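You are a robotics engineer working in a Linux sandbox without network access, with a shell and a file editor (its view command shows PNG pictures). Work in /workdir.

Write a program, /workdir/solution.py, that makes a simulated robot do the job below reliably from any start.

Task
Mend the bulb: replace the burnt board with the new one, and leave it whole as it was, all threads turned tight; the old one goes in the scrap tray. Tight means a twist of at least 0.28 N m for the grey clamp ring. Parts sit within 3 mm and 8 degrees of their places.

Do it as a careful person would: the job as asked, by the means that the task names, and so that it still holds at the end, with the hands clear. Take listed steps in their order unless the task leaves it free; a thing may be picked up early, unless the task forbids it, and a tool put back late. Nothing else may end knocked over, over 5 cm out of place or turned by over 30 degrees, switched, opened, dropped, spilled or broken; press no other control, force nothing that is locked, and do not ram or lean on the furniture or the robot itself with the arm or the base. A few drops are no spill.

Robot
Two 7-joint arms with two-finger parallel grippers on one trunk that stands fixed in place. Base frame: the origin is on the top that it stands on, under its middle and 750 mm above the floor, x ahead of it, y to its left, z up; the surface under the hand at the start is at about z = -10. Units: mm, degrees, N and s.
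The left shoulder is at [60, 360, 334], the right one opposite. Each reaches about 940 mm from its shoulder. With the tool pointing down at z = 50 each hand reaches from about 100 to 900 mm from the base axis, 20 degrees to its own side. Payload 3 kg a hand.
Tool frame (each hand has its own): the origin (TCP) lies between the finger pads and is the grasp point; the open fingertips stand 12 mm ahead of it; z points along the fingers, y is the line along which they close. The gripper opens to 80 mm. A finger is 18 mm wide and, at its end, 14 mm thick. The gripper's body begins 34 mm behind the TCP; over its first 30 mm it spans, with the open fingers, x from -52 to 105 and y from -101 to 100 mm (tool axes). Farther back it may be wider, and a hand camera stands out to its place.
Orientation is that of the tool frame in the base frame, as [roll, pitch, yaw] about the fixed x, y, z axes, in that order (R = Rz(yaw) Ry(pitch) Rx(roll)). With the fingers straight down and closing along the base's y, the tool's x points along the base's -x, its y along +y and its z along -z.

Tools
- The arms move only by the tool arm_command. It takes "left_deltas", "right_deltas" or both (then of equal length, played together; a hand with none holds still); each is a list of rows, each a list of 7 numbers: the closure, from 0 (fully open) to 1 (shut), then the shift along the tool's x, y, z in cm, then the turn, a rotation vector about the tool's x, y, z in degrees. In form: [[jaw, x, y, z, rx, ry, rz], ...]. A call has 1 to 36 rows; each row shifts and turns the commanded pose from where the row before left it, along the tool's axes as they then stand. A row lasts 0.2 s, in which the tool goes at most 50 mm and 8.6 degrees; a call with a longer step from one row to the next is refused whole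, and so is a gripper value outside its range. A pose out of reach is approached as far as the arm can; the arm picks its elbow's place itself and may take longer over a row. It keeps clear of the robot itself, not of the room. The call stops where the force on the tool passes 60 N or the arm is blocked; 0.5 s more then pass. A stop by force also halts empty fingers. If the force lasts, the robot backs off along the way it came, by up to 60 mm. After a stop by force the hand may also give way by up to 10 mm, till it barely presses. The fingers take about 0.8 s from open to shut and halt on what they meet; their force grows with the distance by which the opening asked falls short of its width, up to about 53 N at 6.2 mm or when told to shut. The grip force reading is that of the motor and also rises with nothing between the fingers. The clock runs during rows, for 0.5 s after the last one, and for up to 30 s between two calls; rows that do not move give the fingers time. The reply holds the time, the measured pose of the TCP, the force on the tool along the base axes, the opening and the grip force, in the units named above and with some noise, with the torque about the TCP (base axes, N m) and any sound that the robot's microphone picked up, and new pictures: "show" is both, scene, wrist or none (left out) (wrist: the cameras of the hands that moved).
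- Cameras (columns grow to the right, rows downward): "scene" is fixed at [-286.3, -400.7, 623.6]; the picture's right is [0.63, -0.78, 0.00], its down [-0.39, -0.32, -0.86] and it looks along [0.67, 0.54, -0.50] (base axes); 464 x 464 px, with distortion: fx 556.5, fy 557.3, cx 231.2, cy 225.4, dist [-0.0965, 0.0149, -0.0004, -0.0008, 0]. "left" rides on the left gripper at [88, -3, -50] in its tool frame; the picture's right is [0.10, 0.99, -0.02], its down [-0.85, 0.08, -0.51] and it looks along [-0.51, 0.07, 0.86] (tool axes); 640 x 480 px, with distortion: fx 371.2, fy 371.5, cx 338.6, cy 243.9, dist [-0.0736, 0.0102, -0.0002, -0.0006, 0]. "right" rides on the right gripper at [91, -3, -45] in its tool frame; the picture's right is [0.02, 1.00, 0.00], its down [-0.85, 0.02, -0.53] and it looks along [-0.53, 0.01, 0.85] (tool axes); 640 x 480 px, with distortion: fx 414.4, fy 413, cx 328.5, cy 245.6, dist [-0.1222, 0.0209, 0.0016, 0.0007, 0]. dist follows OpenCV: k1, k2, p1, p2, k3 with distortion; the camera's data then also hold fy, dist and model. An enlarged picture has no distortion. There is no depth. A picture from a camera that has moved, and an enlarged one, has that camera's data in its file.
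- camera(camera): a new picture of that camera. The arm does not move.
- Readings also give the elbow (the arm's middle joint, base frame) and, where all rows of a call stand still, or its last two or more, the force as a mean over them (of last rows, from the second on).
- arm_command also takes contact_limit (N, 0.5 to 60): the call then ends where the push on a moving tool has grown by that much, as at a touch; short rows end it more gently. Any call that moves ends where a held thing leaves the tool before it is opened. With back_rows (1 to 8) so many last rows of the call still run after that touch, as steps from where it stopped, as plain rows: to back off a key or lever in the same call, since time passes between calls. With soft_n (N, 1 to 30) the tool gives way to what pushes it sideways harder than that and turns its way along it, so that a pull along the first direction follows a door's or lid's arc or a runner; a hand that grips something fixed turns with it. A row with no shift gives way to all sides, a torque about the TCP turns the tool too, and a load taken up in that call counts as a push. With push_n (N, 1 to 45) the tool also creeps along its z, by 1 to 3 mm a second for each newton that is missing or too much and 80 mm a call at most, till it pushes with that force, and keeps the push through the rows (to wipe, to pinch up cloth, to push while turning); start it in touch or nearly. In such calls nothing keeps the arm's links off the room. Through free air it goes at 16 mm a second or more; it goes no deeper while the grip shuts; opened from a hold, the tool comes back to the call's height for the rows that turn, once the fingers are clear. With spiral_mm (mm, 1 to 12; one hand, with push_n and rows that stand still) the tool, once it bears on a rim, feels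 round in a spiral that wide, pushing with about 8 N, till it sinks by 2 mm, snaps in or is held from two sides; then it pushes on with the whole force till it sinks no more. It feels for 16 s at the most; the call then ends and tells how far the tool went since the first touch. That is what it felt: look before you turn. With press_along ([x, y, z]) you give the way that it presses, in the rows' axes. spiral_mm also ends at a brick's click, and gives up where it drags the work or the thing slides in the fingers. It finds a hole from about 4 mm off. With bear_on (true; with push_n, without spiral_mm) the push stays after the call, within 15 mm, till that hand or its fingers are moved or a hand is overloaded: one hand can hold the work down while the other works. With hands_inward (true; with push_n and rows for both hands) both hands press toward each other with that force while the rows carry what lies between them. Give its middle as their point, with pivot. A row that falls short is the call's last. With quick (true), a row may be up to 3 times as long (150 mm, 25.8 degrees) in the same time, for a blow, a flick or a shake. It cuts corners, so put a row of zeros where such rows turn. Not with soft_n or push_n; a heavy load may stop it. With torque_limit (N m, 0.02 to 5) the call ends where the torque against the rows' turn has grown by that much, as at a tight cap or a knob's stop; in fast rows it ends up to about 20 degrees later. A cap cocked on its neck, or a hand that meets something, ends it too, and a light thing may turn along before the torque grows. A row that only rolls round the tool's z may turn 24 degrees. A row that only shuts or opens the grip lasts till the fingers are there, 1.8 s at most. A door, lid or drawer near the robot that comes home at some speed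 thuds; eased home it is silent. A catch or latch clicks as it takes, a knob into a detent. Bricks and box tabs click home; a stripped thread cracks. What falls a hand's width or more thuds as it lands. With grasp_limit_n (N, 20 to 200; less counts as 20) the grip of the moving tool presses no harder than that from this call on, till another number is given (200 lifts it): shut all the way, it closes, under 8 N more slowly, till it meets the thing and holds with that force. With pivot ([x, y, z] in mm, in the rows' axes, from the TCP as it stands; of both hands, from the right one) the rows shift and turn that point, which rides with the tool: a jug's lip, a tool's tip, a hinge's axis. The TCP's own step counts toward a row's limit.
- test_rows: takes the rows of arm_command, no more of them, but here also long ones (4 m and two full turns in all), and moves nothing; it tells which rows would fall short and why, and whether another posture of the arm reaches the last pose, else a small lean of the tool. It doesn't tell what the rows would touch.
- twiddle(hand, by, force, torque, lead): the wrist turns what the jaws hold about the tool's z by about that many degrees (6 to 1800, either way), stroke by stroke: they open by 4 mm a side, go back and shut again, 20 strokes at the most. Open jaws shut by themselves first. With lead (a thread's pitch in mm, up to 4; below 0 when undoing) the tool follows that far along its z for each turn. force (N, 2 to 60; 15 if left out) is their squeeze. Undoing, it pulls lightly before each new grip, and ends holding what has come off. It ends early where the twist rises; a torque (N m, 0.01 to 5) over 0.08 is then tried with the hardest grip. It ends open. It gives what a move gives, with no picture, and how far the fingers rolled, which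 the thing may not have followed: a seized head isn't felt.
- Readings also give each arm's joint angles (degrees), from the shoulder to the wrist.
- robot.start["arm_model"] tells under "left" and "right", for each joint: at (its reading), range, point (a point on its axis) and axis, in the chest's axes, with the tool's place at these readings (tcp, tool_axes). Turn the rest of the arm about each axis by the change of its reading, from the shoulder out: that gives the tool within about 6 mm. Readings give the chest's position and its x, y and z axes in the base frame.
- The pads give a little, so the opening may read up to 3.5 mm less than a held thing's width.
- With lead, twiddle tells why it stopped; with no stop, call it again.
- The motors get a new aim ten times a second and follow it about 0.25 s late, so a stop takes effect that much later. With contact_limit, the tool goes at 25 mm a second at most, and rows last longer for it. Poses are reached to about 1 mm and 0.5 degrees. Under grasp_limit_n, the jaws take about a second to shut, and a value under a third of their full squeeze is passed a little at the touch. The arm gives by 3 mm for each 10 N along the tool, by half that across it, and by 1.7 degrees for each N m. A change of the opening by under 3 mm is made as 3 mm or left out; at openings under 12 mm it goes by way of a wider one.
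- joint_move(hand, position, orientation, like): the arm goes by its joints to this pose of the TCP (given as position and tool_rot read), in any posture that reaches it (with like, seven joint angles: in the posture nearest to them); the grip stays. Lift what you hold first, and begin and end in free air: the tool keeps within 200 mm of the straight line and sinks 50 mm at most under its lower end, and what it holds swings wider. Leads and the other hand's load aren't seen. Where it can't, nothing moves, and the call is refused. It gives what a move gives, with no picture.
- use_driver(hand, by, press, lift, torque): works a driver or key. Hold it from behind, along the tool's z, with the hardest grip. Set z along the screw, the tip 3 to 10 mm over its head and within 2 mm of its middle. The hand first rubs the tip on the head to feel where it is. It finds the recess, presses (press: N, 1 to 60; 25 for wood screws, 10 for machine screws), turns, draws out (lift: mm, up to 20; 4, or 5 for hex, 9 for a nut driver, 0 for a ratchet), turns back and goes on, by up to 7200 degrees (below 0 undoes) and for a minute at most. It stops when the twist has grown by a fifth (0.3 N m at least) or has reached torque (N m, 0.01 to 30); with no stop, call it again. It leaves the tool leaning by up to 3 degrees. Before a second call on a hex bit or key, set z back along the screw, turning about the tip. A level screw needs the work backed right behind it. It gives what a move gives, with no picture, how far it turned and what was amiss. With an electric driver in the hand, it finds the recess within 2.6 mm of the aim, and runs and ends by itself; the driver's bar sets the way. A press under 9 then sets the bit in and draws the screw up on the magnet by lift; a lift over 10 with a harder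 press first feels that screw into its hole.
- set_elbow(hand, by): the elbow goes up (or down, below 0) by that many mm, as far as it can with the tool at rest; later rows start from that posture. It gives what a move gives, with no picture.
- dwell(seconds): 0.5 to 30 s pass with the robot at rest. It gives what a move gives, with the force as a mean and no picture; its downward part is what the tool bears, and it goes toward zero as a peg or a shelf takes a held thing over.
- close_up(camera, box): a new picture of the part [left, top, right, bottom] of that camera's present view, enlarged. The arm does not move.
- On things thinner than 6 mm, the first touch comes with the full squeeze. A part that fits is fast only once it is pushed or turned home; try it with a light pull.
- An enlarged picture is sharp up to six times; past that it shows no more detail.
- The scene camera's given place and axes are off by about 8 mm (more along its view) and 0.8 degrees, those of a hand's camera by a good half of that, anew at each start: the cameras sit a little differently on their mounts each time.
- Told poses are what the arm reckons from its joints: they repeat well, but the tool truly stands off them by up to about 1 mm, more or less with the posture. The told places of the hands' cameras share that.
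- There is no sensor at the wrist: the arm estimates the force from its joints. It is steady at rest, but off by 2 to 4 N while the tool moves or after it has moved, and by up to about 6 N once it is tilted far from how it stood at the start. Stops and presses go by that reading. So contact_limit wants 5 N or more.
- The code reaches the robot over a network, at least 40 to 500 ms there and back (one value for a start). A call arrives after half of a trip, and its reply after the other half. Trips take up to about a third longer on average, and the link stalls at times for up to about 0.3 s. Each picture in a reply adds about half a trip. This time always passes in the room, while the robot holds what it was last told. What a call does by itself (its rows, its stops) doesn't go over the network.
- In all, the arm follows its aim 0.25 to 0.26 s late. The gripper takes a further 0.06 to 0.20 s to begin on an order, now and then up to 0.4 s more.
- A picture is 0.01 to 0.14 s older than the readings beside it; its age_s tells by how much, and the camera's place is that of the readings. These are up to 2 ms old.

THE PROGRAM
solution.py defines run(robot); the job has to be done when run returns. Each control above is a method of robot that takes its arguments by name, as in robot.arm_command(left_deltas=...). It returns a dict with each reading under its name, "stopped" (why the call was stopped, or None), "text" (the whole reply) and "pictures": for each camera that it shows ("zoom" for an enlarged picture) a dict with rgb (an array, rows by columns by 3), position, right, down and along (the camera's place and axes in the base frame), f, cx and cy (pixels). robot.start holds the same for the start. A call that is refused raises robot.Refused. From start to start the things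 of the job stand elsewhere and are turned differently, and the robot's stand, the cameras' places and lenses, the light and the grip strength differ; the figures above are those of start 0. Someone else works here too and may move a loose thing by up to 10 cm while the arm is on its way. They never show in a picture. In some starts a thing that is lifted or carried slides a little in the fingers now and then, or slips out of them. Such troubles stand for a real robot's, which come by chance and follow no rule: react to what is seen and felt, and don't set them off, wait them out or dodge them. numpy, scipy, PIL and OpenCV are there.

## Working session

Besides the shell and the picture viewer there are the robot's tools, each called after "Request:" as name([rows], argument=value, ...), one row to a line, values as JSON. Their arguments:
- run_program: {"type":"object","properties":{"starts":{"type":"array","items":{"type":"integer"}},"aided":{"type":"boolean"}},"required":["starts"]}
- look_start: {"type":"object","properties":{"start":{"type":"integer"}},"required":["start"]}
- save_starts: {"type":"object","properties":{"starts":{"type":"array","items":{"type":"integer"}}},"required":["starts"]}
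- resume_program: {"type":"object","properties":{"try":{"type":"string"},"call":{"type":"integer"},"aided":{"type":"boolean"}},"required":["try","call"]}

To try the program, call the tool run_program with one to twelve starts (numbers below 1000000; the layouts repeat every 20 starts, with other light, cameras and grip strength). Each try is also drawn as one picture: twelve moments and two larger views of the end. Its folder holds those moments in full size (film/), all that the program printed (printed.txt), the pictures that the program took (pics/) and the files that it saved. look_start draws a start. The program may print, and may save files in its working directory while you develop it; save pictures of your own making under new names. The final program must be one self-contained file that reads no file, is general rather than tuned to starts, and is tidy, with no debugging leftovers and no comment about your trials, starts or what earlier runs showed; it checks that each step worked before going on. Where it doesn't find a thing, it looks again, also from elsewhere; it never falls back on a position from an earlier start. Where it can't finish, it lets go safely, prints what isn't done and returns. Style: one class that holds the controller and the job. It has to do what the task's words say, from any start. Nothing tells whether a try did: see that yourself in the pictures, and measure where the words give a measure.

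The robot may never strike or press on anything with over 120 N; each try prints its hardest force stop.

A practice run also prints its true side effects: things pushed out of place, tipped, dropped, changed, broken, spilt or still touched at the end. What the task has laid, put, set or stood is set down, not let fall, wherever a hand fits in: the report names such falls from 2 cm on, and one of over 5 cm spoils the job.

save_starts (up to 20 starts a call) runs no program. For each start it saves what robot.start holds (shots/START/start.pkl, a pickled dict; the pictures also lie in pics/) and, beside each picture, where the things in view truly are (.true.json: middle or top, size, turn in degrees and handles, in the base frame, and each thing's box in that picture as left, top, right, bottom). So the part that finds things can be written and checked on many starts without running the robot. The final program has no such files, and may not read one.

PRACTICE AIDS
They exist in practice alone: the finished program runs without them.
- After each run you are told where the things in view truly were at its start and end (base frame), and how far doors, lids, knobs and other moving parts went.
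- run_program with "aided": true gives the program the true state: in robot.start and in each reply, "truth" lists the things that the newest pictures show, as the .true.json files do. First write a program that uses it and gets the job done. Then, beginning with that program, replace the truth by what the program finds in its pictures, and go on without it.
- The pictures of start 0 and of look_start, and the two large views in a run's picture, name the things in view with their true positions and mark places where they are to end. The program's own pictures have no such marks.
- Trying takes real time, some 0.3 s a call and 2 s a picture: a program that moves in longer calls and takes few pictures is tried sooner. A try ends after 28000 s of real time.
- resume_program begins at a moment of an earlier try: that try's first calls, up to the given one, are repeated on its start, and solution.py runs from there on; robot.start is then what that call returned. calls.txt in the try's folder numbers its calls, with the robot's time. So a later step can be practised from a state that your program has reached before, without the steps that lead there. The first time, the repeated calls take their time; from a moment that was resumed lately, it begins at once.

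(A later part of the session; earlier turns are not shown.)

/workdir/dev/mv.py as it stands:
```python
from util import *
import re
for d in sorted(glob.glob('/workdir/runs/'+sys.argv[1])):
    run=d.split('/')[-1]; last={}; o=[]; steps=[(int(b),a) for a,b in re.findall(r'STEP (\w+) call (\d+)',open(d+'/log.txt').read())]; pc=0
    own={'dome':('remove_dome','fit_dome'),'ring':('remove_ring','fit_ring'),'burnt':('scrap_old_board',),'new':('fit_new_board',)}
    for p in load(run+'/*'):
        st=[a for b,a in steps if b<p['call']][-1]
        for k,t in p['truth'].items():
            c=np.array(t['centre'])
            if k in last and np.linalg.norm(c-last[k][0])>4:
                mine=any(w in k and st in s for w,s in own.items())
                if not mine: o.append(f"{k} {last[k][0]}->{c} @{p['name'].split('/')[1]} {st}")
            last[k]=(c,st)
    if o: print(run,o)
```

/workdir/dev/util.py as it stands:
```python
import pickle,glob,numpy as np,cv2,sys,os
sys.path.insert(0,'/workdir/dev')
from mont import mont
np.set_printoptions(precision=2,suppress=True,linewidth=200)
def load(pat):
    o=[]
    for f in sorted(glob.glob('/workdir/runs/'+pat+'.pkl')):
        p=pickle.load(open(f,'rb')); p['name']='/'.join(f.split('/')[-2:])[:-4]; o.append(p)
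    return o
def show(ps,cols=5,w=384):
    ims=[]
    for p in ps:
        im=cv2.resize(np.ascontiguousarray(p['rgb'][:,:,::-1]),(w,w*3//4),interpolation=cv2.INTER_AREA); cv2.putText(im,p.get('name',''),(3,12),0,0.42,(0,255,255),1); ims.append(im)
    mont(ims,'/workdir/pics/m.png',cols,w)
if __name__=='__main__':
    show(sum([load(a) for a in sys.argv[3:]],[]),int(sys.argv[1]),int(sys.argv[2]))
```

Request:
run_program(starts=[11,12,13,14,15,16,17,18,19], aided=true)

```text
start 11: the program ran to its end; ended at 498 s after 287 calls; force stops 0; side effects: none; picture: runs/025_start11/film.png
truly, at the start (base frame, mm): new board middle [358.0, -70.0, 3.0], turned 74.0 degrees; white bulb dome middle [292.0, 78.0, 96.0], turned -87.0 degrees; scrap tray top [182.0, -15.0, -3.0], turned -130.0 degrees; leaflet middle [568.0, -22.0, 124.0], turned -85.0 degrees; frosted plastic cup middle [549.0, -348.0, 56.0], turned 170.0 degrees; spray bottle middle [351.0, -362.0, 128.0], turned -100.0 degrees
truly, at the end (base frame, mm): white bulb dome middle [292.0, 78.0, 96.0], turned -88.0 degrees; burnt board middle [182.0, -14.0, 7.0], turned 63.0 degrees; scrap tray top [182.0, -15.0, -3.0], turned -130.0 degrees; leaflet middle [568.0, -22.0, 124.0], turned -85.0 degrees; scrap tray middle [182.0, -15.0, 5.0], turned -130.0 degrees
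OK real 498 s

start 12: the program ran to its end; ended at 493 s after 292 calls; force stops 0; side effects: none; picture: runs/025_start12/film.png
truly, at the start (base frame, mm): new board middle [215.0, 12.0, 7.0], turned 19.0 degrees; white bulb dome middle [201.0, 126.0, 96.0], turned -85.0 degrees; scrap tray top [168.0, -100.0, 1.0], turned 43.0 degrees; leaflet middle [415.0, 111.0, 121.0], turned -91.0 degrees
truly, at the end (base frame, mm): white bulb dome middle [201.0, 126.0, 96.0], turned -83.0 degrees; burnt board middle [169.0, -96.0, 11.0], turned -24.0 degrees; scrap tray top [168.0, -100.0, 1.0], turned 43.0 degrees; leaflet middle [415.0, 111.0, 121.0], turned -91.0 degrees; scrap tray middle [168.0, -100.0, 8.0], turned 43.0 degrees
OK real 550 s

start 13: the program ran to its end; ended at 1352 s after 835 calls; force stops 0; side effects: none; picture: runs/025_start13/film.png
truly, at the start (base frame, mm): new board middle [136.0, 31.0, 8.0], turned 91.0 degrees; white bulb dome middle [279.0, 129.0, 100.0], turned -88.0 degrees; scrap tray top [290.0, -54.0, 2.0], turned 162.0 degrees; leaflet middle [446.0, 241.0, 121.0], turned -88.0 degrees; scrap tray middle [290.0, -54.0, 11.0], turned 162.0 degrees
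truly, at the end (base frame, mm): new board middle [279.0, 129.0, 93.0], turned 92.0 degrees; grey clamp ring middle [272.0, 374.0, 6.0], turned 72.0 degrees; white bulb dome middle [160.0, 161.0, 21.0], turned -69.0 degrees; burnt board middle [291.0, -55.0, 12.0], turned -59.0 degrees; scrap tray top [290.0, -54.0, 2.0], turned 162.0 degrees; leaflet middle [446.0, 241.0, 121.0], turned -88.0 degrees
the clamp ring is not to be seen x6 / Not done: screw the clamp ring tight; snap the dom real 1031 s

start 14: the program ran to its end; ended at 530 s after 329 calls; force stops 0; side effects: none; picture: runs/025_start14/film.png
truly, at the start (base frame, mm): new board middle [257.0, -37.0, 2.0], turned 28.0 degrees; white bulb dome middle [234.0, 158.0, 93.0], turned -92.0 degrees; scrap tray top [121.0, -10.0, -4.0], turned -166.0 degrees; leaflet middle [485.0, 121.0, 118.0], turned -89.0 degrees
truly, at the end (base frame, mm): new board middle [257.0, -37.0, 2.0], turned 28.0 degrees; grey clamp ring middle [234.0, 158.0, 81.0], turned 28.0 degrees; white bulb dome middle [280.0, 301.0, 15.0], turned -82.0 degrees; burnt board middle [234.0, 158.0, 86.0], turned -92.0 degrees; scrap tray top [121.0, -10.0, -4.0], turned -166.0 degrees; scrap tray middle [121.0, -10.0, 4.0], turned -166.0 degrees; leaflet middle [485.0, 121.0, 118.0], turned -89.0 degrees
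the hand finds no free way x6 / While letting go: the hand finds no free way x6 / Not done: unscrew the clamp ring; put the burnt bo real 458 s

start 15: the program ran to its end; ended at 572 s after 306 calls; force stops 0; side effects: none; picture: runs/025_start15/film.png
truly, at the start (base frame, mm): new board middle [185.0, 50.0, 2.0], turned -121.0 degrees; white bulb dome middle [314.0, 143.0, 102.0], turned -86.0 degrees; scrap tray top [405.0, 21.0, -6.0], turned -96.0 degrees; spray bottle middle [588.0, -208.0, 125.0], turned 151.0 degrees; leaflet middle [575.0, 180.0, 124.0], turned -87.0 degrees; copper armature middle [358.0, 289.0, 46.0], turned 149.0 degrees; scrap tray middle [405.0, 21.0, 2.0], turned -96.0 degrees
truly, at the end (base frame, mm): white bulb dome middle [314.0, 143.0, 102.0], turned -86.0 degrees; burnt board middle [396.0, 22.0, 5.0], turned -97.0 degrees; scrap tray top [405.0, 21.0, -6.0], turned -96.0 degrees; scrap tray middle [405.0, 21.0, 2.0], turned -96.0 degrees; leaflet middle [575.0, 180.0, 124.0], turned -87.0 degrees; copper armature middle [358.0, 289.0, 46.0], turned 149.0 degrees; spray bottle middle [588.0, -208.0, 125.0], turned 151.0 degrees
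OK real 547 s

start 16: the program ran to its end; ended at 624 s after 438 calls; force stops 0; side effects: none; picture: runs/025_start16/film.png
truly, at the start (base frame, mm): white bulb dome middle [233.0, 148.0, 102.0], turned -90.0 degrees; scrap tray top [182.0, -143.0, -1.0], turned 17.0 degrees; leaflet middle [395.0, 194.0, 118.0], turned -96.0 degrees
truly, at the end (base frame, mm): white bulb dome middle [233.0, 148.0, 102.0], turned -84.0 degrees; burnt board middle [179.0, -139.0, 10.0], turned -29.0 degrees; scrap tray top [182.0, -143.0, -1.0], turned 17.0 degrees; leaflet middle [395.0, 194.0, 118.0], turned -96.0 degrees; scrap tray middle [182.0, -143.0, 7.0], turned 17.0 degrees
OK real 605 s

start 17: the program ran to its end; ended at 464 s after 327 calls; force stops 0; side effects: none; picture: runs/025_start17/film.png
truly, at the start (base frame, mm): new board middle [267.0, 104.0, 9.0], turned 14.0 degrees; white bulb dome middle [331.0, 192.0, 99.0], turned -95.0 degrees; scrap tray top [330.0, -80.0, 4.0], turned -106.0 degrees; leaflet middle [562.0, 241.0, 139.0], turned -102.0 degrees; spray bottle middle [418.0, 648.0, 134.0], turned 136.0 degrees; frosted plastic cup middle [515.0, -262.0, 62.0], turned -45.0 degrees
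truly, at the end (base frame, mm): white bulb dome middle [331.0, 192.0, 99.0], turned -94.0 degrees; burnt board middle [331.0, -80.0, 14.0], turned -95.0 degrees; scrap tray top [330.0, -80.0, 4.0], turned -106.0 degrees; scrap tray middle [330.0, -80.0, 12.0], turned -106.0 degrees; leaflet middle [562.0, 241.0, 139.0], turned -102.0 degrees; frosted plastic cup middle [515.0, -262.0, 62.0], turned -45.0 degrees
OK real 526 s

start 18: the program ran to its end; ended at 520 s after 351 calls; force stops 0; side effects: none; picture: runs/025_start18/film.png
truly, at the start (base frame, mm): new board middle [235.0, -100.0, 3.0], turned -179.0 degrees; white bulb dome middle [245.0, 66.0, 95.0], turned -90.0 degrees; leaflet middle [430.0, 79.0, 129.0], turned -100.0 degrees
truly, at the end (base frame, mm): white bulb dome middle [245.0, 66.0, 95.0], turned -91.0 degrees; burnt board middle [263.0, -229.0, 7.0], turned -80.0 degrees; scrap tray top [260.0, -235.0, -4.0], turned -90.0 degrees; leaflet middle [430.0, 79.0, 129.0], turned -100.0 degrees; scrap tray middle [260.0, -235.0, 4.0], turned -90.0 degrees
OK real 547 s

start 19: the program ran to its end; ended at 483 s after 274 calls; force stops 0; side effects: none; picture: runs/025_start19/film.png
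truly, at the start (base frame, mm): new board middle [204.0, -117.0, 4.0], turned -104.0 degrees; white bulb dome middle [326.0, 74.0, 100.0], turned -86.0 degrees; scrap tray top [394.0, -65.0, -3.0], turned -75.0 degrees; leaflet middle [575.0, 142.0, 135.0], turned -85.0 degrees; copper armature middle [422.0, -261.0, 46.0], turned 93.0 degrees; scrap tray middle [394.0, -65.0, 5.0], turned -75.0 degrees
truly, at the end (base frame, mm): white bulb dome middle [326.0, 74.0, 100.0], turned -83.0 degrees; burnt board middle [394.0, -63.0, 8.0], turned -86.0 degrees; scrap tray top [394.0, -65.0, -3.0], turned -75.0 degrees; scrap tray middle [394.0, -65.0, 5.0], turned -75.0 degrees; leaflet middle [575.0, 142.0, 135.0], turned -85.0 degrees; copper armature middle [422.0, -261.0, 46.0], turned 93.0 degrees
OK real 458 s
```

```bash
cd /workdir/runs; grep -v '^   #' 025_start13/log.txt | grep -E 'park|clamp' | cut -c1-190 | head -14; echo;  grep -v '^   #' 025_start14/log.txt | awk '/STEP remove_ring/{f=1} f' | cut -c1-160 | head -12; cd ../dev; python3 mv.py '025*'; ls ../runs/025_start13 | sed -n '31,60p' | tr '\n' ' '
```

```text
APPROACH park [160.1 160.1  23.8  30.   -0.5   0. ] 697/5610 clear 30 slack 41
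APPROACH park [260.  280.   13.7  30.   -0.2   0. ] 615/5644 clear 25 slack 47
CONFIRM 19 clamp ring [260.4 280.7  -1.6] ax[-0.   0.1 57.3] yaw-20.4 was [260.8 281.1  -3. ] sup 0.96 TRUE [261.0, 281.0] [-2.0, 14.0] tilt0 yaw73.0
CONFIRM 32 clamp ring None was [260.4 280.7  -1.6] sup 0.00 TRUE [272.0, 374.0] [-2.0, 14.0] tilt0 yaw72.0
RECOGNISE 38 clamp ring [140.  280.   12.5] [137.4 281.3  12.2] ax[-23.1  28.8  43.8] yaw8.7 q 0.24 TRUE [272.0, 374.0] [-2.0, 14.0] tilt0 yaw72.0
RECOGNISE 41 clamp ring [-35.  270.   32.5] [-32.8 269.7  28.7] ax[ -0.4 -54.7 -17.2] yaw-0.4 q 0.44 TRUE [272.0, 374.0] [-2.0, 14.0] tilt0 yaw72.0
RECOGNISE 55 clamp ring [140.  420.    2.5] [147.1 397.7  17.2] ax[ 51.6  -0.  -24.9] yaw179.5 q 0.19 TRUE [272.0, 374.0] [-2.0, 14.0] tilt0 yaw72.0
RECOGNISE 58 clamp ring [140.  290.    2.5] [126.8 296.7  17. ] ax[ 22.  -25.5 -46.3] yaw57.9 q 0.19 TRUE [272.0, 374.0] [-2.0, 14.0] tilt0 yaw72.0
RECOGNISE 61 clamp ring [140.  320.    2.5] [141.6 289.4  15.5] ax[-31.   26.8  40. ] yaw9.2 q 0.24 TRUE [272.0, 374.0] [-2.0, 14.0] tilt0 yaw72.0
RECOGNISE 64 clamp ring [100.  280.    2.5] [138.7 280.6  13.3] ax[-24.4  27.1  44.2] yaw9.4 q 0.23 TRUE [272.0, 374.0] [-2.0, 14.0] tilt0 yaw72.0
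Mishap: the clamp ring is not to be seen
RECOGNISE 70 clamp ring [140.  280.   12.5] [128.4 290.1  29.4] ax[ 25.3 -26.8 -43.9] yaw77.6 q 0.26 TRUE [272.0, 374.0] [-2.0, 14.0] tilt0 yaw72.0
RECOGNISE 73 clamp ring [140.  315.    2.5] [128.9 293.6  26.8] ax[ 23.3 -29.5 -43.2] yaw75.6 q 0.30 TRUE [272.0, 374.0] [-2.0, 14.0] tilt0 yaw72.0
RECOGNISE 87 clamp ring [140.  290.    2.5] [148.1 307.8   4.2] ax[-27.3  20.3  46.1] yaw5.0 q 0.25 TRUE [272.0, 374.0] [-2.0, 14.0] tilt0 yaw72.0

STEP remove_ring call 71
APPROACH reach_for_ring [233.3 158.2  84.3  20.    0.    0. ] 22/49 clear 58 slack 38
APPROACH failed 0 of 5678 park
Mishap: the hand finds no free way
APPROACH failed 0 of 5678 park
While letting go: the hand finds no free way
CONFIRM 19 clamp ring None was [233.2 158.3  -9.1] sup 0.34 TRUE [234.0, 158.0] [73.0, 89.0] tilt0 yaw-93.0
APPROACH look_around [287.4  62.3 172.4 120.  -15.    0. ] 131/400 clear 47 slack 96
APPROACH look_around [180.9 115.8 195.8  40.    0.    0. ] 131/400 clear 36 slack 54
APPROACH look_around [318.4 228.4 172.4 220.  -15.    0. ] 131/400 clear 24 slack 4
APPROACH look_around [125.2 226.7 106.1 120.  -15.    0. ] 15/400 clear 28 slack 121
APPROACH look_around [200.2 278.8 143.6 180.  -15.    0. ] 15/400 clear 22 slack 53
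031_confirm_z.pkl 032_confirm_z.pkl 033_find.pkl 034_find.pkl 035_find.pkl 036_find.pkl 037_find.pkl 038_find.pkl 039_find.pkl 040_find.pkl 041_find.pkl 042_sweep.pkl 043_sweep.pkl 044_sweep.pkl 045_sweep.pkl 046_sweep.pkl 047_sweep.pkl 048_sweep.pkl 049_sweep.pkl 050_sweep.pkl 051_sweep.pkl 052_sweep.pkl 053_find.pkl 054_find.pkl 055_find.pkl 056_find.pkl 057_find.pkl 058_find.pkl 059_find.pkl 060_find.pkl 
```

```bash
cd /workdir/dev; wc -l p*.py wrap.py; cat p0_head.py; cat p1_vision.py
```

```text
  173 p0_head.py
  244 p1_vision.py
  188 p2_find.py
  286 p3_move.py
  498 p4_job.py
   14 probe.py
   66 wrap.py
 1469 total
"""Mends the LED bulb: dome off, clamp ring off, burnt board into the scrap tray,
new board onto the pins, ring turned tight, dome snapped on.

Lengths are in mm and angles in degrees. A hand pose is [x, y, z, yaw, tilt, lean]; with all
three angles zero the fingers point down and the camera is on the robot's side. A part's place
is a 4 x 4 frame at the middle of its foot, with z along its axis.
"""
import re
from contextlib import suppress
from itertools import combinations, product
from types import SimpleNamespace

import cv2
import numpy as np
from numpy.linalg import inv, norm
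from scipy import ndimage
from scipy.optimize import least_squares
from scipy.spatial.transform import Rotation

# Round parts at nominal size, as tubes: inner radius, outer radius, foot, top, top edge radius.
DOME = [(27, 29, 0, 46.8, 10.8)]
HEAD = [(0, 29, -4.3, 46.8, 10.8)]
RING = [(21.3, 25.1, 0.5, 8.2, 0), (17, 25, 8.2, 16.8, 0)]
BOARD = [(0, 19.8, 0, 1.5, 0), (0, 5.8, 1.5, 21, 1), (0, 5, 20, 21, 0)]
SOCKET = [(0, 29, -4, 0.3, 0), (0, 21, 0.3, 5.6, 0)]
FLANGE_HEIGHT = 82.3
SEAT_HEIGHT = 5.6
PIN_RADIUS = 10.5
LED_RADIUS = 14.8
THREAD_PITCH = 1.5
THREAD_LENGTH = 3.5
TIGHT_TORQUE = 0.28

# The grid of the obstacle map.
CELL = 5.0
MAP_CORNER = np.array([-40.0, -560.0])
MAP_CELLS = (148, 236)
MAP_LAYERS = 62

# Right-hand poses above everything on the bench, from which all of it is seen.
SURVEY = np.array([
    (350, -230, 350, 0, 34, 0), (250, -60, 340, -20, 10, 0), (340, 30, 350, 0, 34, 0),
    (250, 150, 340, 10, 10, 0), (310, 220, 350, 10, 32, 0), (400, 250, 340, 70, 10, 0),
    (410, 220, 340, 140, 5, 0), (390, 190, 340, 205, 0, 0), (410, 20, 340, 180, 5, 0),
    (410, -170, 340, 140, 0, 0), (330, -140, 340, 80, 0, 0)])
# The pose of an idle hand, and the joint angles that turn its shoulder's housings away from the work.
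REST = np.array([300, -520, 620, 0, 0, 0])
REST_JOINTS = [25, -50, -26, 110, -22, 115, -2]
MIRROR = {"right": np.ones(6), "left": np.array([1, -1, 1, -1, 1, -1])}
SHOULDER = np.array([60, -360, 334])
UP = np.array([0, 0, 1, 0, 0, 0])
YAW = np.array([0, 0, 0, 1, 0, 0])
YAWS = np.arange(-240, 241, 10)

# The gripper's body, its camera and the last link as spheres in the tool frame: x, y, z, radius.
HAND = np.array(
    [(x, y, -42, 8) for x in (-9, 9) for y in np.linspace(-94, 94, 11)]
    + [(0, y, z, 20) for y in (-82, -50, 50, 82) for z in (-62, -87)]
    + [(x, y, z, 4) for x, z in ((-48, -52), (-48, -86), (79, -54), (108, -54), (108, -86)) for y in (-9, 9)]
    + [(-38, 0, -68, 14), (94, 0, -70, 18), (58, 0, -90, 15), (0, -58, -130, 22)]
    + [(0, 0, z, 46) for z in (-135, -175, -215, -260)])
# The forearm as spheres: share of the way from the wrist to the elbow, shift to its left, radius.
FOREARM = np.array([(0, 0, 58), (0, 75, 58), (0.2, 60, 60), (0.4, 30, 70), (0.6, 0, 75)])
LEAST_CLEARANCE = 7


def unit(vectors):
    return vectors / np.maximum(norm(vectors, axis=-1, keepdims=True), 1e-9)


def frame(position=(0, 0, 0), turn=(0, 0, 0)):
    """The frame at a position, turned by a rotation vector."""
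    result = np.eye(4)
    result[:3, :3] = Rotation.from_rotvec(turn, degrees=True).as_matrix()
    result[:3, 3] = position
    return result


def transform(place, points):
    return np.asarray(points, float) @ place[:3, :3].T + place[:3, 3]


def circle(radius, height, angles):
    angles = np.radians(angles)
    return np.stack(np.broadcast_arrays(radius * np.cos(angles), radius * np.sin(angles), height), -1)


def wrap(angle, period=360):
    return (angle + period / 2) % period - period / 2


def hand_frame(poses):
    """The tool frames of one hand pose or of many."""
    poses = np.asarray(poses, float)
    angles = poses[..., [5, 4, 3]] * [1, -1, 1] + [180, 0, 180]
    result = np.tile(np.eye(4), poses.shape[:-1] + (1, 1))
    result[..., :3, :3] = Rotation.from_euler("xyz", angles, degrees=True).as_matrix()
    result[..., :3, 3] = poses[..., :3]
    return result


def slant(place):
    """How far a part's axis is from upright."""
    return np.degrees(np.arccos(np.clip(place[2, 2], -1, 1)))


def heading(vector):
    return np.degrees(np.arctan2(vector[..., 1], vector[..., 0]))


def along(waypoints, step, turn):
    """Hand poses through the waypoints, at most a step and a turn apart, with a pause at each."""
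    poses = [waypoints[0]]
    for start, end in zip(waypoints, waypoints[1:]):
        change = end - start
        count = int(np.ceil(max(norm(change[:3]) / step, abs(change[3:]).sum() / turn) - 1e-6))
        poses += [start + change * (i + 1) / count for i in range(count)] + [end] * (count > 0)
    return np.array(poses * (2 if len(poses) == 1 else 1), float)


def corner_distance(a, b):
    """Signed distance from a square corner, given the signed distances from its two faces."""
    return np.hypot(np.maximum(a, 0), np.maximum(b, 0)) + np.minimum(np.maximum(a, b), 0)


def block_distance(half_sides, top, points):
    """Signed distance of points, given in its frame, from a block that stands on the table."""
    outline = corner_distance(*np.moveaxis(abs(points[..., :2]) - half_sides, -1, 0))
    return corner_distance(outline, points[..., 2] - top)


def tube_distance(tubes, points):
    """Signed distance of points, given in a part's frame, from that part."""
    r, z = np.hypot(points[..., 0], points[..., 1]), points[..., 2]
    nearest = np.inf
    for inner, outer, foot, top, edge in tubes:
        solid = np.maximum(corner_distance(r - outer + edge, z - top + edge) - edge, foot - z)
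        if inner:
            solid = np.maximum(solid, np.minimum(inner - r, top - edge - z) if edge else inner - r)
        nearest = np.minimum(nearest, solid)
    return nearest


class BulbMender:
    """The controller and the job."""

    def __init__(self, robot):
        self.robot, self.reply = robot, robot.start
        self.hand, self.aim, self.opening = "right", np.zeros(6), 80.0
        self.mount, self.camera = np.eye(4), None
        self.white = self.table_tone = None
        self.table, self.size = -8.0, 1.0
        self.bulb = self.plate = self.seat = self.tray = self.tray_half = None
        self.empty = np.zeros(MAP_CELLS + (MAP_LAYERS,), bool)
        self.solid = self.distances = None
        self.parts, self.dome, self.ring, self.old, self.new = [], None, None, None, None
        self.held = self.in_hand = self.held_width = None
        self.snapped = True
        self.retries, self.chance = 0, np.random.default_rng(0)

    def make_part(self, name, tubes, colour, grip_height, grip_width):
        """A loose part at this bulb's size. Its place is None while it is not known."""
        tubes = np.multiply(tubes, self.size)
        skin = []
        for inner, outer, foot, top, edge in tubes[:2]:
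            for radius, height in ((outer, foot), (outer, (foot + top) / 2), (outer, top - edge), (outer - edge, top)):
                skin.append(circle(radius, height, np.arange(0, 360, 20)))
        return SimpleNamespace(
            name=name, tubes=tubes, colour=colour, skin=np.concatenate(skin), radius=tubes[:, 1].max(),
            height=tubes[:, 3].max(), middle=np.array([0, 0, tubes[:, 3].max() / 2]),
            grip_height=grip_height * self.size, grip_width=grip_width * self.size,
            place=None, last_seen=self.bulb[:3, 3], last_yaw=None)

    # ------------------------------------------------------------------ pictures

    def make_view(self, picture, pose, width):
        """A picture with its lens, the hand's pose and the pixels that the fingers leave free."""
        camera = frame(picture["position"])
        camera[:3, :3] = np.transpose([picture["right"], picture["down"], picture["along"]])
        lens = np.array([[picture["f"], 0, picture["cx"]],
                         [0, picture.get("fy") or picture["f"], picture["cy"]], [0, 0, 1]])
        rgb = np.ascontiguousarray(picture["rgb"], np.uint8)
        view = SimpleNamespace(
            rgb=rgb, log=np.log(cv2.GaussianBlur(rgb.astype(np.float32), (0, 0), 1.0) + 4),
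            lens=lens, dist=np.array(picture.get("dist", np.zeros(5)), float), told=camera,
            tool=hand_frame(pose), free=np.ones(rgb.shape[:2], np.uint8), masks=None, features=None)
        for side in (-1, 1):
            corners = [(face * x, side * (width / 2 + y), z) for face in (-1, 1)
                       for x, y, z in ((10, -1, 12.5), (10, 15, 12.5), (12, -2.5, 0), (13, -1, -26), (13, 30, -26))]
            outline = self.project(view, transform(view.tool, corners))
            cv2.fillConvexPoly(view.free, cv2.convexHull(outline.astype(np.int32)), 0)
        return view

    def eye(self, view):
        """The camera's frame, corrected for how it sits on its mount."""
        return view.told @ self.mount

    def project(self, view, points):
        local = transform(inv(self.eye(view)), points)
        x, y = np.moveaxis(local[..., :2] / np.maximum(local[..., 2:], 1.0), -1, 0)
        k1, k2, p1, p2, k3 = view.dist
        r2 = np.minimum(x * x + y * y, 3.0)
        gain = 1 + r2 * (k1 + r2 * (k2 + r2 * k3)) + 2 * np.clip(p1 * y + p2 * x, -0.02, 0.02)
        return np.stack([x * gain + p2 * r2, y * gain + p1 * r2], -1) * view.lens.diagonal()[:2] + view.lens[:2, 2]

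    @staticmethod
    def rays(view, pixels):
        """Unit rays through pixels, in the camera's axes."""
        flat = cv2.undistortPoints(np.array(pixels, float).reshape(-1, 1, 2), view.lens, view.dist)[:, 0]
        return unit(np.c_[flat, np.ones(len(flat))])

    def sample(self, view, points, *images):
        """Whether each point is in sight, and what the images hold there."""
        column, row = np.moveaxis(np.rint(self.project(view, points)).astype(int), -1, 0)
        rows, columns = view.free.shape
        inside = (row > 2) & (row < rows - 3) & (column > 2) & (column < columns - 3)
        row, column = row * inside, column * inside
        return [inside & (view.free[row, column] > 0)] + [image[row, column] for image in images]

    # ------------------------------------------------------------------ colours

    @staticmethod
    def tones(view):
        """Green over red, green over blue, and brightness, all as logarithms."""
        red, green, blue = np.moveaxis(view.log, -1, 0)
        return np.dstack([green - red, green - blue, (red + green + blue) / 3])

    def learn_colours(self, views):
        """Takes the table's colour, and that of white things, from views of the whole bench."""
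        whites, tables = [], []
        for view in views:
            tones = self.tones(view)[::3, ::3][view.rgb[::3, ::3].max(-1) < 245]
            table = np.median(tones[abs(tones[:, 2] - np.percentile(tones[:, 2], 35)) < 0.2], 0)
            tables.append(table)
            whites.append(tones[tones[:, 2] > table[2] + 0.5])
        self.white = np.median(np.concatenate(whites), 0) * [1, 1, 0]
        self.table_tone = np.median(tables, 0) - self.white

    def masks(self, view):
        """The pixels of each kind of surface."""
        if view.masks is None:
            cyan, yellow, level = np.moveaxis(cv2.blur(self.tones(view), (3, 3)) - self.white, -1, 0)
            table_cyan, table_yellow, table_level = self.table_tone
            green = (cyan + 1.3 * yellow) / (table_cyan + 1.3 * table_yellow)
            plain = np.hypot(cyan - table_cyan, yellow - table_yellow) < 0.06
            level = level - (np.median(level[plain]) if plain.mean() > 0.03 else table_level)
            grey = (abs(cyan - 0.02) < 0.08) & (green < 0.5)
            paint = ((green > 0.55) & (abs(cyan - table_cyan + 0.03) < 0.17) & (level < 0.35)
                     & (yellow > 0.4 * table_yellow) & (yellow < table_yellow + 0.2))
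            worn = ((abs(cyan - table_cyan + 0.18) < 0.18) & (abs(level) < 0.42)
                    & (yellow > max(0.12, 0.75 * table_yellow)))
            table = ndimage.binary_propagation(ndimage.binary_erosion(paint, iterations=4), mask=paint | worn)
            table |= ~ndimage.binary_propagation(ndimage.binary_erosion(~table, iterations=4), mask=~table)
            white = grey & (abs(yellow + 0.02) < 0.14) & (level > 0.2)
            blue = (cyan - yellow > 0.2) & (yellow < -0.07)
            brown = (cyan < -0.1) & (cyan + yellow > -0.15) & (level < 0.1)
            view.masks = {
                "table": ndimage.binary_erosion(table, iterations=4), "green": paint, "blue": blue, "white": white,
                "red": (cyan < -0.55) & (cyan + yellow < -0.3),
                "grey": grey & (abs(yellow + 0.1) < 0.08) & (level < 0.3),
                "new": ndimage.binary_closing(white | blue, iterations=6),
                "burnt": ndimage.binary_closing(brown | grey & (level < -0.5), iterations=6)}
        return view.masks

    def share(self, views, kind, points):
        """The share of the views in which each point shows this kind of surface."""
        hits, seen = np.zeros((2,) + points.shape[:-1])
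        for view in views:
            visible, hit = self.sample(view, points, self.masks(view)[kind])
            hits += hit & visible
            seen += visible
        return hits / np.maximum(seen, min(2, len(views)))

    def layer(self, height):
        """The map's cells at a height over the table."""
        cells = np.moveaxis(np.indices(MAP_CELLS), 0, -1) * CELL + MAP_CORNER
        return np.dstack([cells, np.full(MAP_CELLS, self.table + height)])

    # ------------------------------------------------------------------ calibration

    def matches(self, views):
        """Features seen in two views: both view numbers and both rays."""
        sift = cv2.SIFT_create(1200, contrastThreshold=0.02, enable_precise_upscale=True)
        for view in views:
            if view.features is None:
                grey = cv2.createCLAHE(2, (4, 4)).apply(cv2.cvtColor(view.rgb, cv2.COLOR_RGB2GRAY))
                keys, marks = sift.detectAndCompute(grey, cv2.erode(view.free, np.ones((25, 25))))
                view.features = self.rays(view, [key.pt for key in keys]), np.sqrt(marks / marks.sum(1, keepdims=True))
        found = []
        for (i, a), (j, b) in combinations(enumerate(views), 2):
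            nearest = cv2.BFMatcher().knnMatch(a.features[1], b.features[1], k=2)
            pairs = [(m.queryIdx, m.trainIdx) for m, other in nearest if m.distance < 0.78 * other.distance]
            if len(pairs) < 8 or norm(a.told[:3, 3] - b.told[:3, 3]) < 30:
                continue
            first, second = np.transpose(pairs)
            rows = np.c_[np.tile([i, j], (len(pairs), 1)), a.features[0][first], b.features[0][second]]
            miss = self.skew(rows[:, 2:5] @ a.told[:3, :3].T, rows[:, 5:8] @ b.told[:3, :3].T,
                             b.told[:3, 3] - a.told[:3, 3])
            rows = rows[abs(miss) < 0.05]
            if len(rows) >= 8:
                found.append(rows[::max(1, len(rows) // 60)])
        if len(found) < 6:
            raise RuntimeError("the pictures have too little in common to check the camera")
        return np.concatenate(found)

    @staticmethod
    def skew(first, second, baseline):
        """The angle (radians) by which two rays miss each other."""
        across = np.cross(unit(baseline), first), np.cross(unit(baseline), second)
        return (across[0] * second).sum(-1) / np.hypot(norm(across[0], axis=-1), norm(across[1], axis=-1))

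    def calibrate(self, views):
        """Finds how the camera sits on its mount from matched features."""
        found = self.matches(views)
        first, second = found[:, :2].astype(int).T
        told = np.array([view.told for view in views])
        mount_spread, view_spread = np.repeat([5.0, 0.5], 3), np.repeat([0.3, 0.04], 3)

        def sight_lines(errors):
            each = errors[:6] * mount_spread + errors[6:].reshape(-1, 6) * view_spread
            axes = told[:, :3, :3] @ Rotation.from_rotvec(each[:, 3:], degrees=True).as_matrix()
            eyes = told[:, :3, 3] + np.einsum("nij,nj->ni", told[:, :3, :3], each[:, :3])
            return (np.einsum("nij,nj->ni", axes[first], found[:, 2:5]),
                    np.einsum("nij,nj->ni", axes[second], found[:, 5:8]), eyes[second] - eyes[first])

        def misfit(errors, tolerance):
            miss = self.skew(*sight_lines(errors))
            return np.r_[np.sign(miss) * np.sqrt(np.log1p((miss / tolerance) ** 2)), errors]

        errors = np.zeros(6 + 6 * len(views))
        for tolerance in (0.01, 0.003, 0.0012):
            errors = least_squares(misfit, errors, args=(tolerance,), max_nfev=12).x
        self.mount = frame(*(errors[:6] * mount_spread).reshape(2, 3))

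    # ------------------------------------------------------------------ fitting round parts

    @staticmethod
    def outline(tubes, eye):
        """The visible edge points of a part and their directions, in its frame."""
        angles = np.arange(0, 360, 7.5)
        facing, distance = np.degrees(np.arctan2(eye[1], eye[0])), norm(eye[:2])
        points, tangents = [], []
        for inner, outer, foot, top, edge in tubes:
            for radius, height in product((inner, outer), [foot] if edge else [foot, top]):
                if radius > 0:
                    points.append(circle(radius, height, angles))
                    tangents.append(circle(1, 0, angles + 90))
            if edge:
                core, along = circle(outer - edge, top - edge, angles), circle(1, 0, angles + 90)
                bulge = unit(np.cross(along, eye - core))
                bulge *= np.sign(bulge[:, 2:])
                outward = (bulge[:, :2] * core[:, :2]).sum(1) > 0
                points.append((core + edge * bulge)[outward])
                tangents.append(along[outward])
            if distance > outer:
                for side in (-1, 1):
                    limb = facing + side * np.degrees(np.arccos(outer / distance))
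                    points.append(circle(outer, np.arange(foot + 1, top - edge, 2.0), limb))
                    tangents.append(np.tile([0, 0, 1.0], (len(points[-1]), 1)))
        points, tangents = np.concatenate(points), np.concatenate(tangents)
        sight = points[:, None] + unit(eye - points)[:, None] * np.arange(0, 70, 0.7)[:, None]
        visible = tube_distance(tubes, sight).min(1) > -0.2
        return points[visible], tangents[visible]

    def edges(self, view, tubes, place, reach):
        """Outline points in sight, their normals, and how far along these an edge lies (nan: none)."""
        eye = self.eye(view)[:3, 3]
        points, tangents = self.outline(tubes, transform(inv(place), eye))
        points, tangents = transform(place, points), tangents @ place[:3, :3].T
        visible = self.sample(view, points)[0]
        points, tangents = points[visible], tangents[visible]
        normals = unit(np.cross(tangents, points - eye))
        if not len(points):
            return np.zeros((0, 7))
        pixel = norm(points.mean(0) - eye) / view.lens[0, 0]
        step = max(pixel, 0.15, reach / 8)
        offsets = np.arange(-20, 21) * step
        profile = 0
        for along in (-2, 0, 2):
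            line = (points + along * step * tangents)[:, None] + normals[:, None] * offsets[:, None]
            profile = profile + cv2.remap(view.log, self.project(view, line).astype(np.float32), None,
                                          cv2.INTER_LINEAR, borderMode=cv2.BORDER_REPLICATE) / 3
        contrast = norm(profile[:, 3:-1] - profile[:, 1:-3], axis=-1)
        slope = norm(np.exp(profile[:, 2:]) - np.exp(profile[:, :-2]), axis=-1)
        before, here, after = slope[:, :-2], slope[:, 1:-1], slope[:, 2:]
        at = offsets[2:-2] + step * (after - before) / np.maximum(4 * here - 2 * before - 2 * after, 1e-6)
        merit = (here >= np.maximum(before, after)) * (contrast > 0.05) * contrast / (contrast + 0.15)
        merit = merit * np.exp(-0.5 * (at / max(reach, pixel)) ** 2)
        best = np.arange(len(points)), merit.argmax(1)
        return np.c_[points, normals, np.where(merit[best] > 0.01, at[best], np.nan)]

    def fit(self, views, tubes, place, spread, axes=np.eye(3), reach=4.0):
        """Moves a part's model onto the edges in the views.

        spread tells how far it may shift along and turn about the axes, and grow.
        Gives the place, the growth and the share of the outline that lies on an edge.
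        """
        tubes, spread = np.array(tubes, float), np.array(spread, float)
        moved, growth = np.zeros(7), 1.0
        for window in np.geomspace(reach, 0.4, 8):
            found = np.concatenate([self.edges(view, tubes * growth, place, window) for view in views])
            points, normals, offsets = np.split(found[np.isfinite(found[:, 6])], [3, 6], axis=1)
            if len(points) < 15:
                return place, growth, 0.0
            arms = points - place[:3, 3]
            slopes = np.c_[normals @ axes, np.radians(np.cross(arms, normals) @ axes), (arms * normals).sum(1)] * spread
            change = np.zeros(7)
            for _ in range(4):
                misses = offsets[:, 0] - slopes @ change
                weighted = slopes.T / (window ** 2 + 4 * misses ** 2)
                change = np.linalg.solve(weighted @ slopes + np.eye(7), weighted @ offsets[:, 0] - moved)
            moved += change
            change = change * spread
            place = frame(place[:3, 3] + axes @ change[:3], axes @ change[3:6]) @ frame(-place[:3, 3]) @ place
            growth *= 1 + change[6]
        return place, growth, (abs(misses) < 0.6).sum() / len(found)
```

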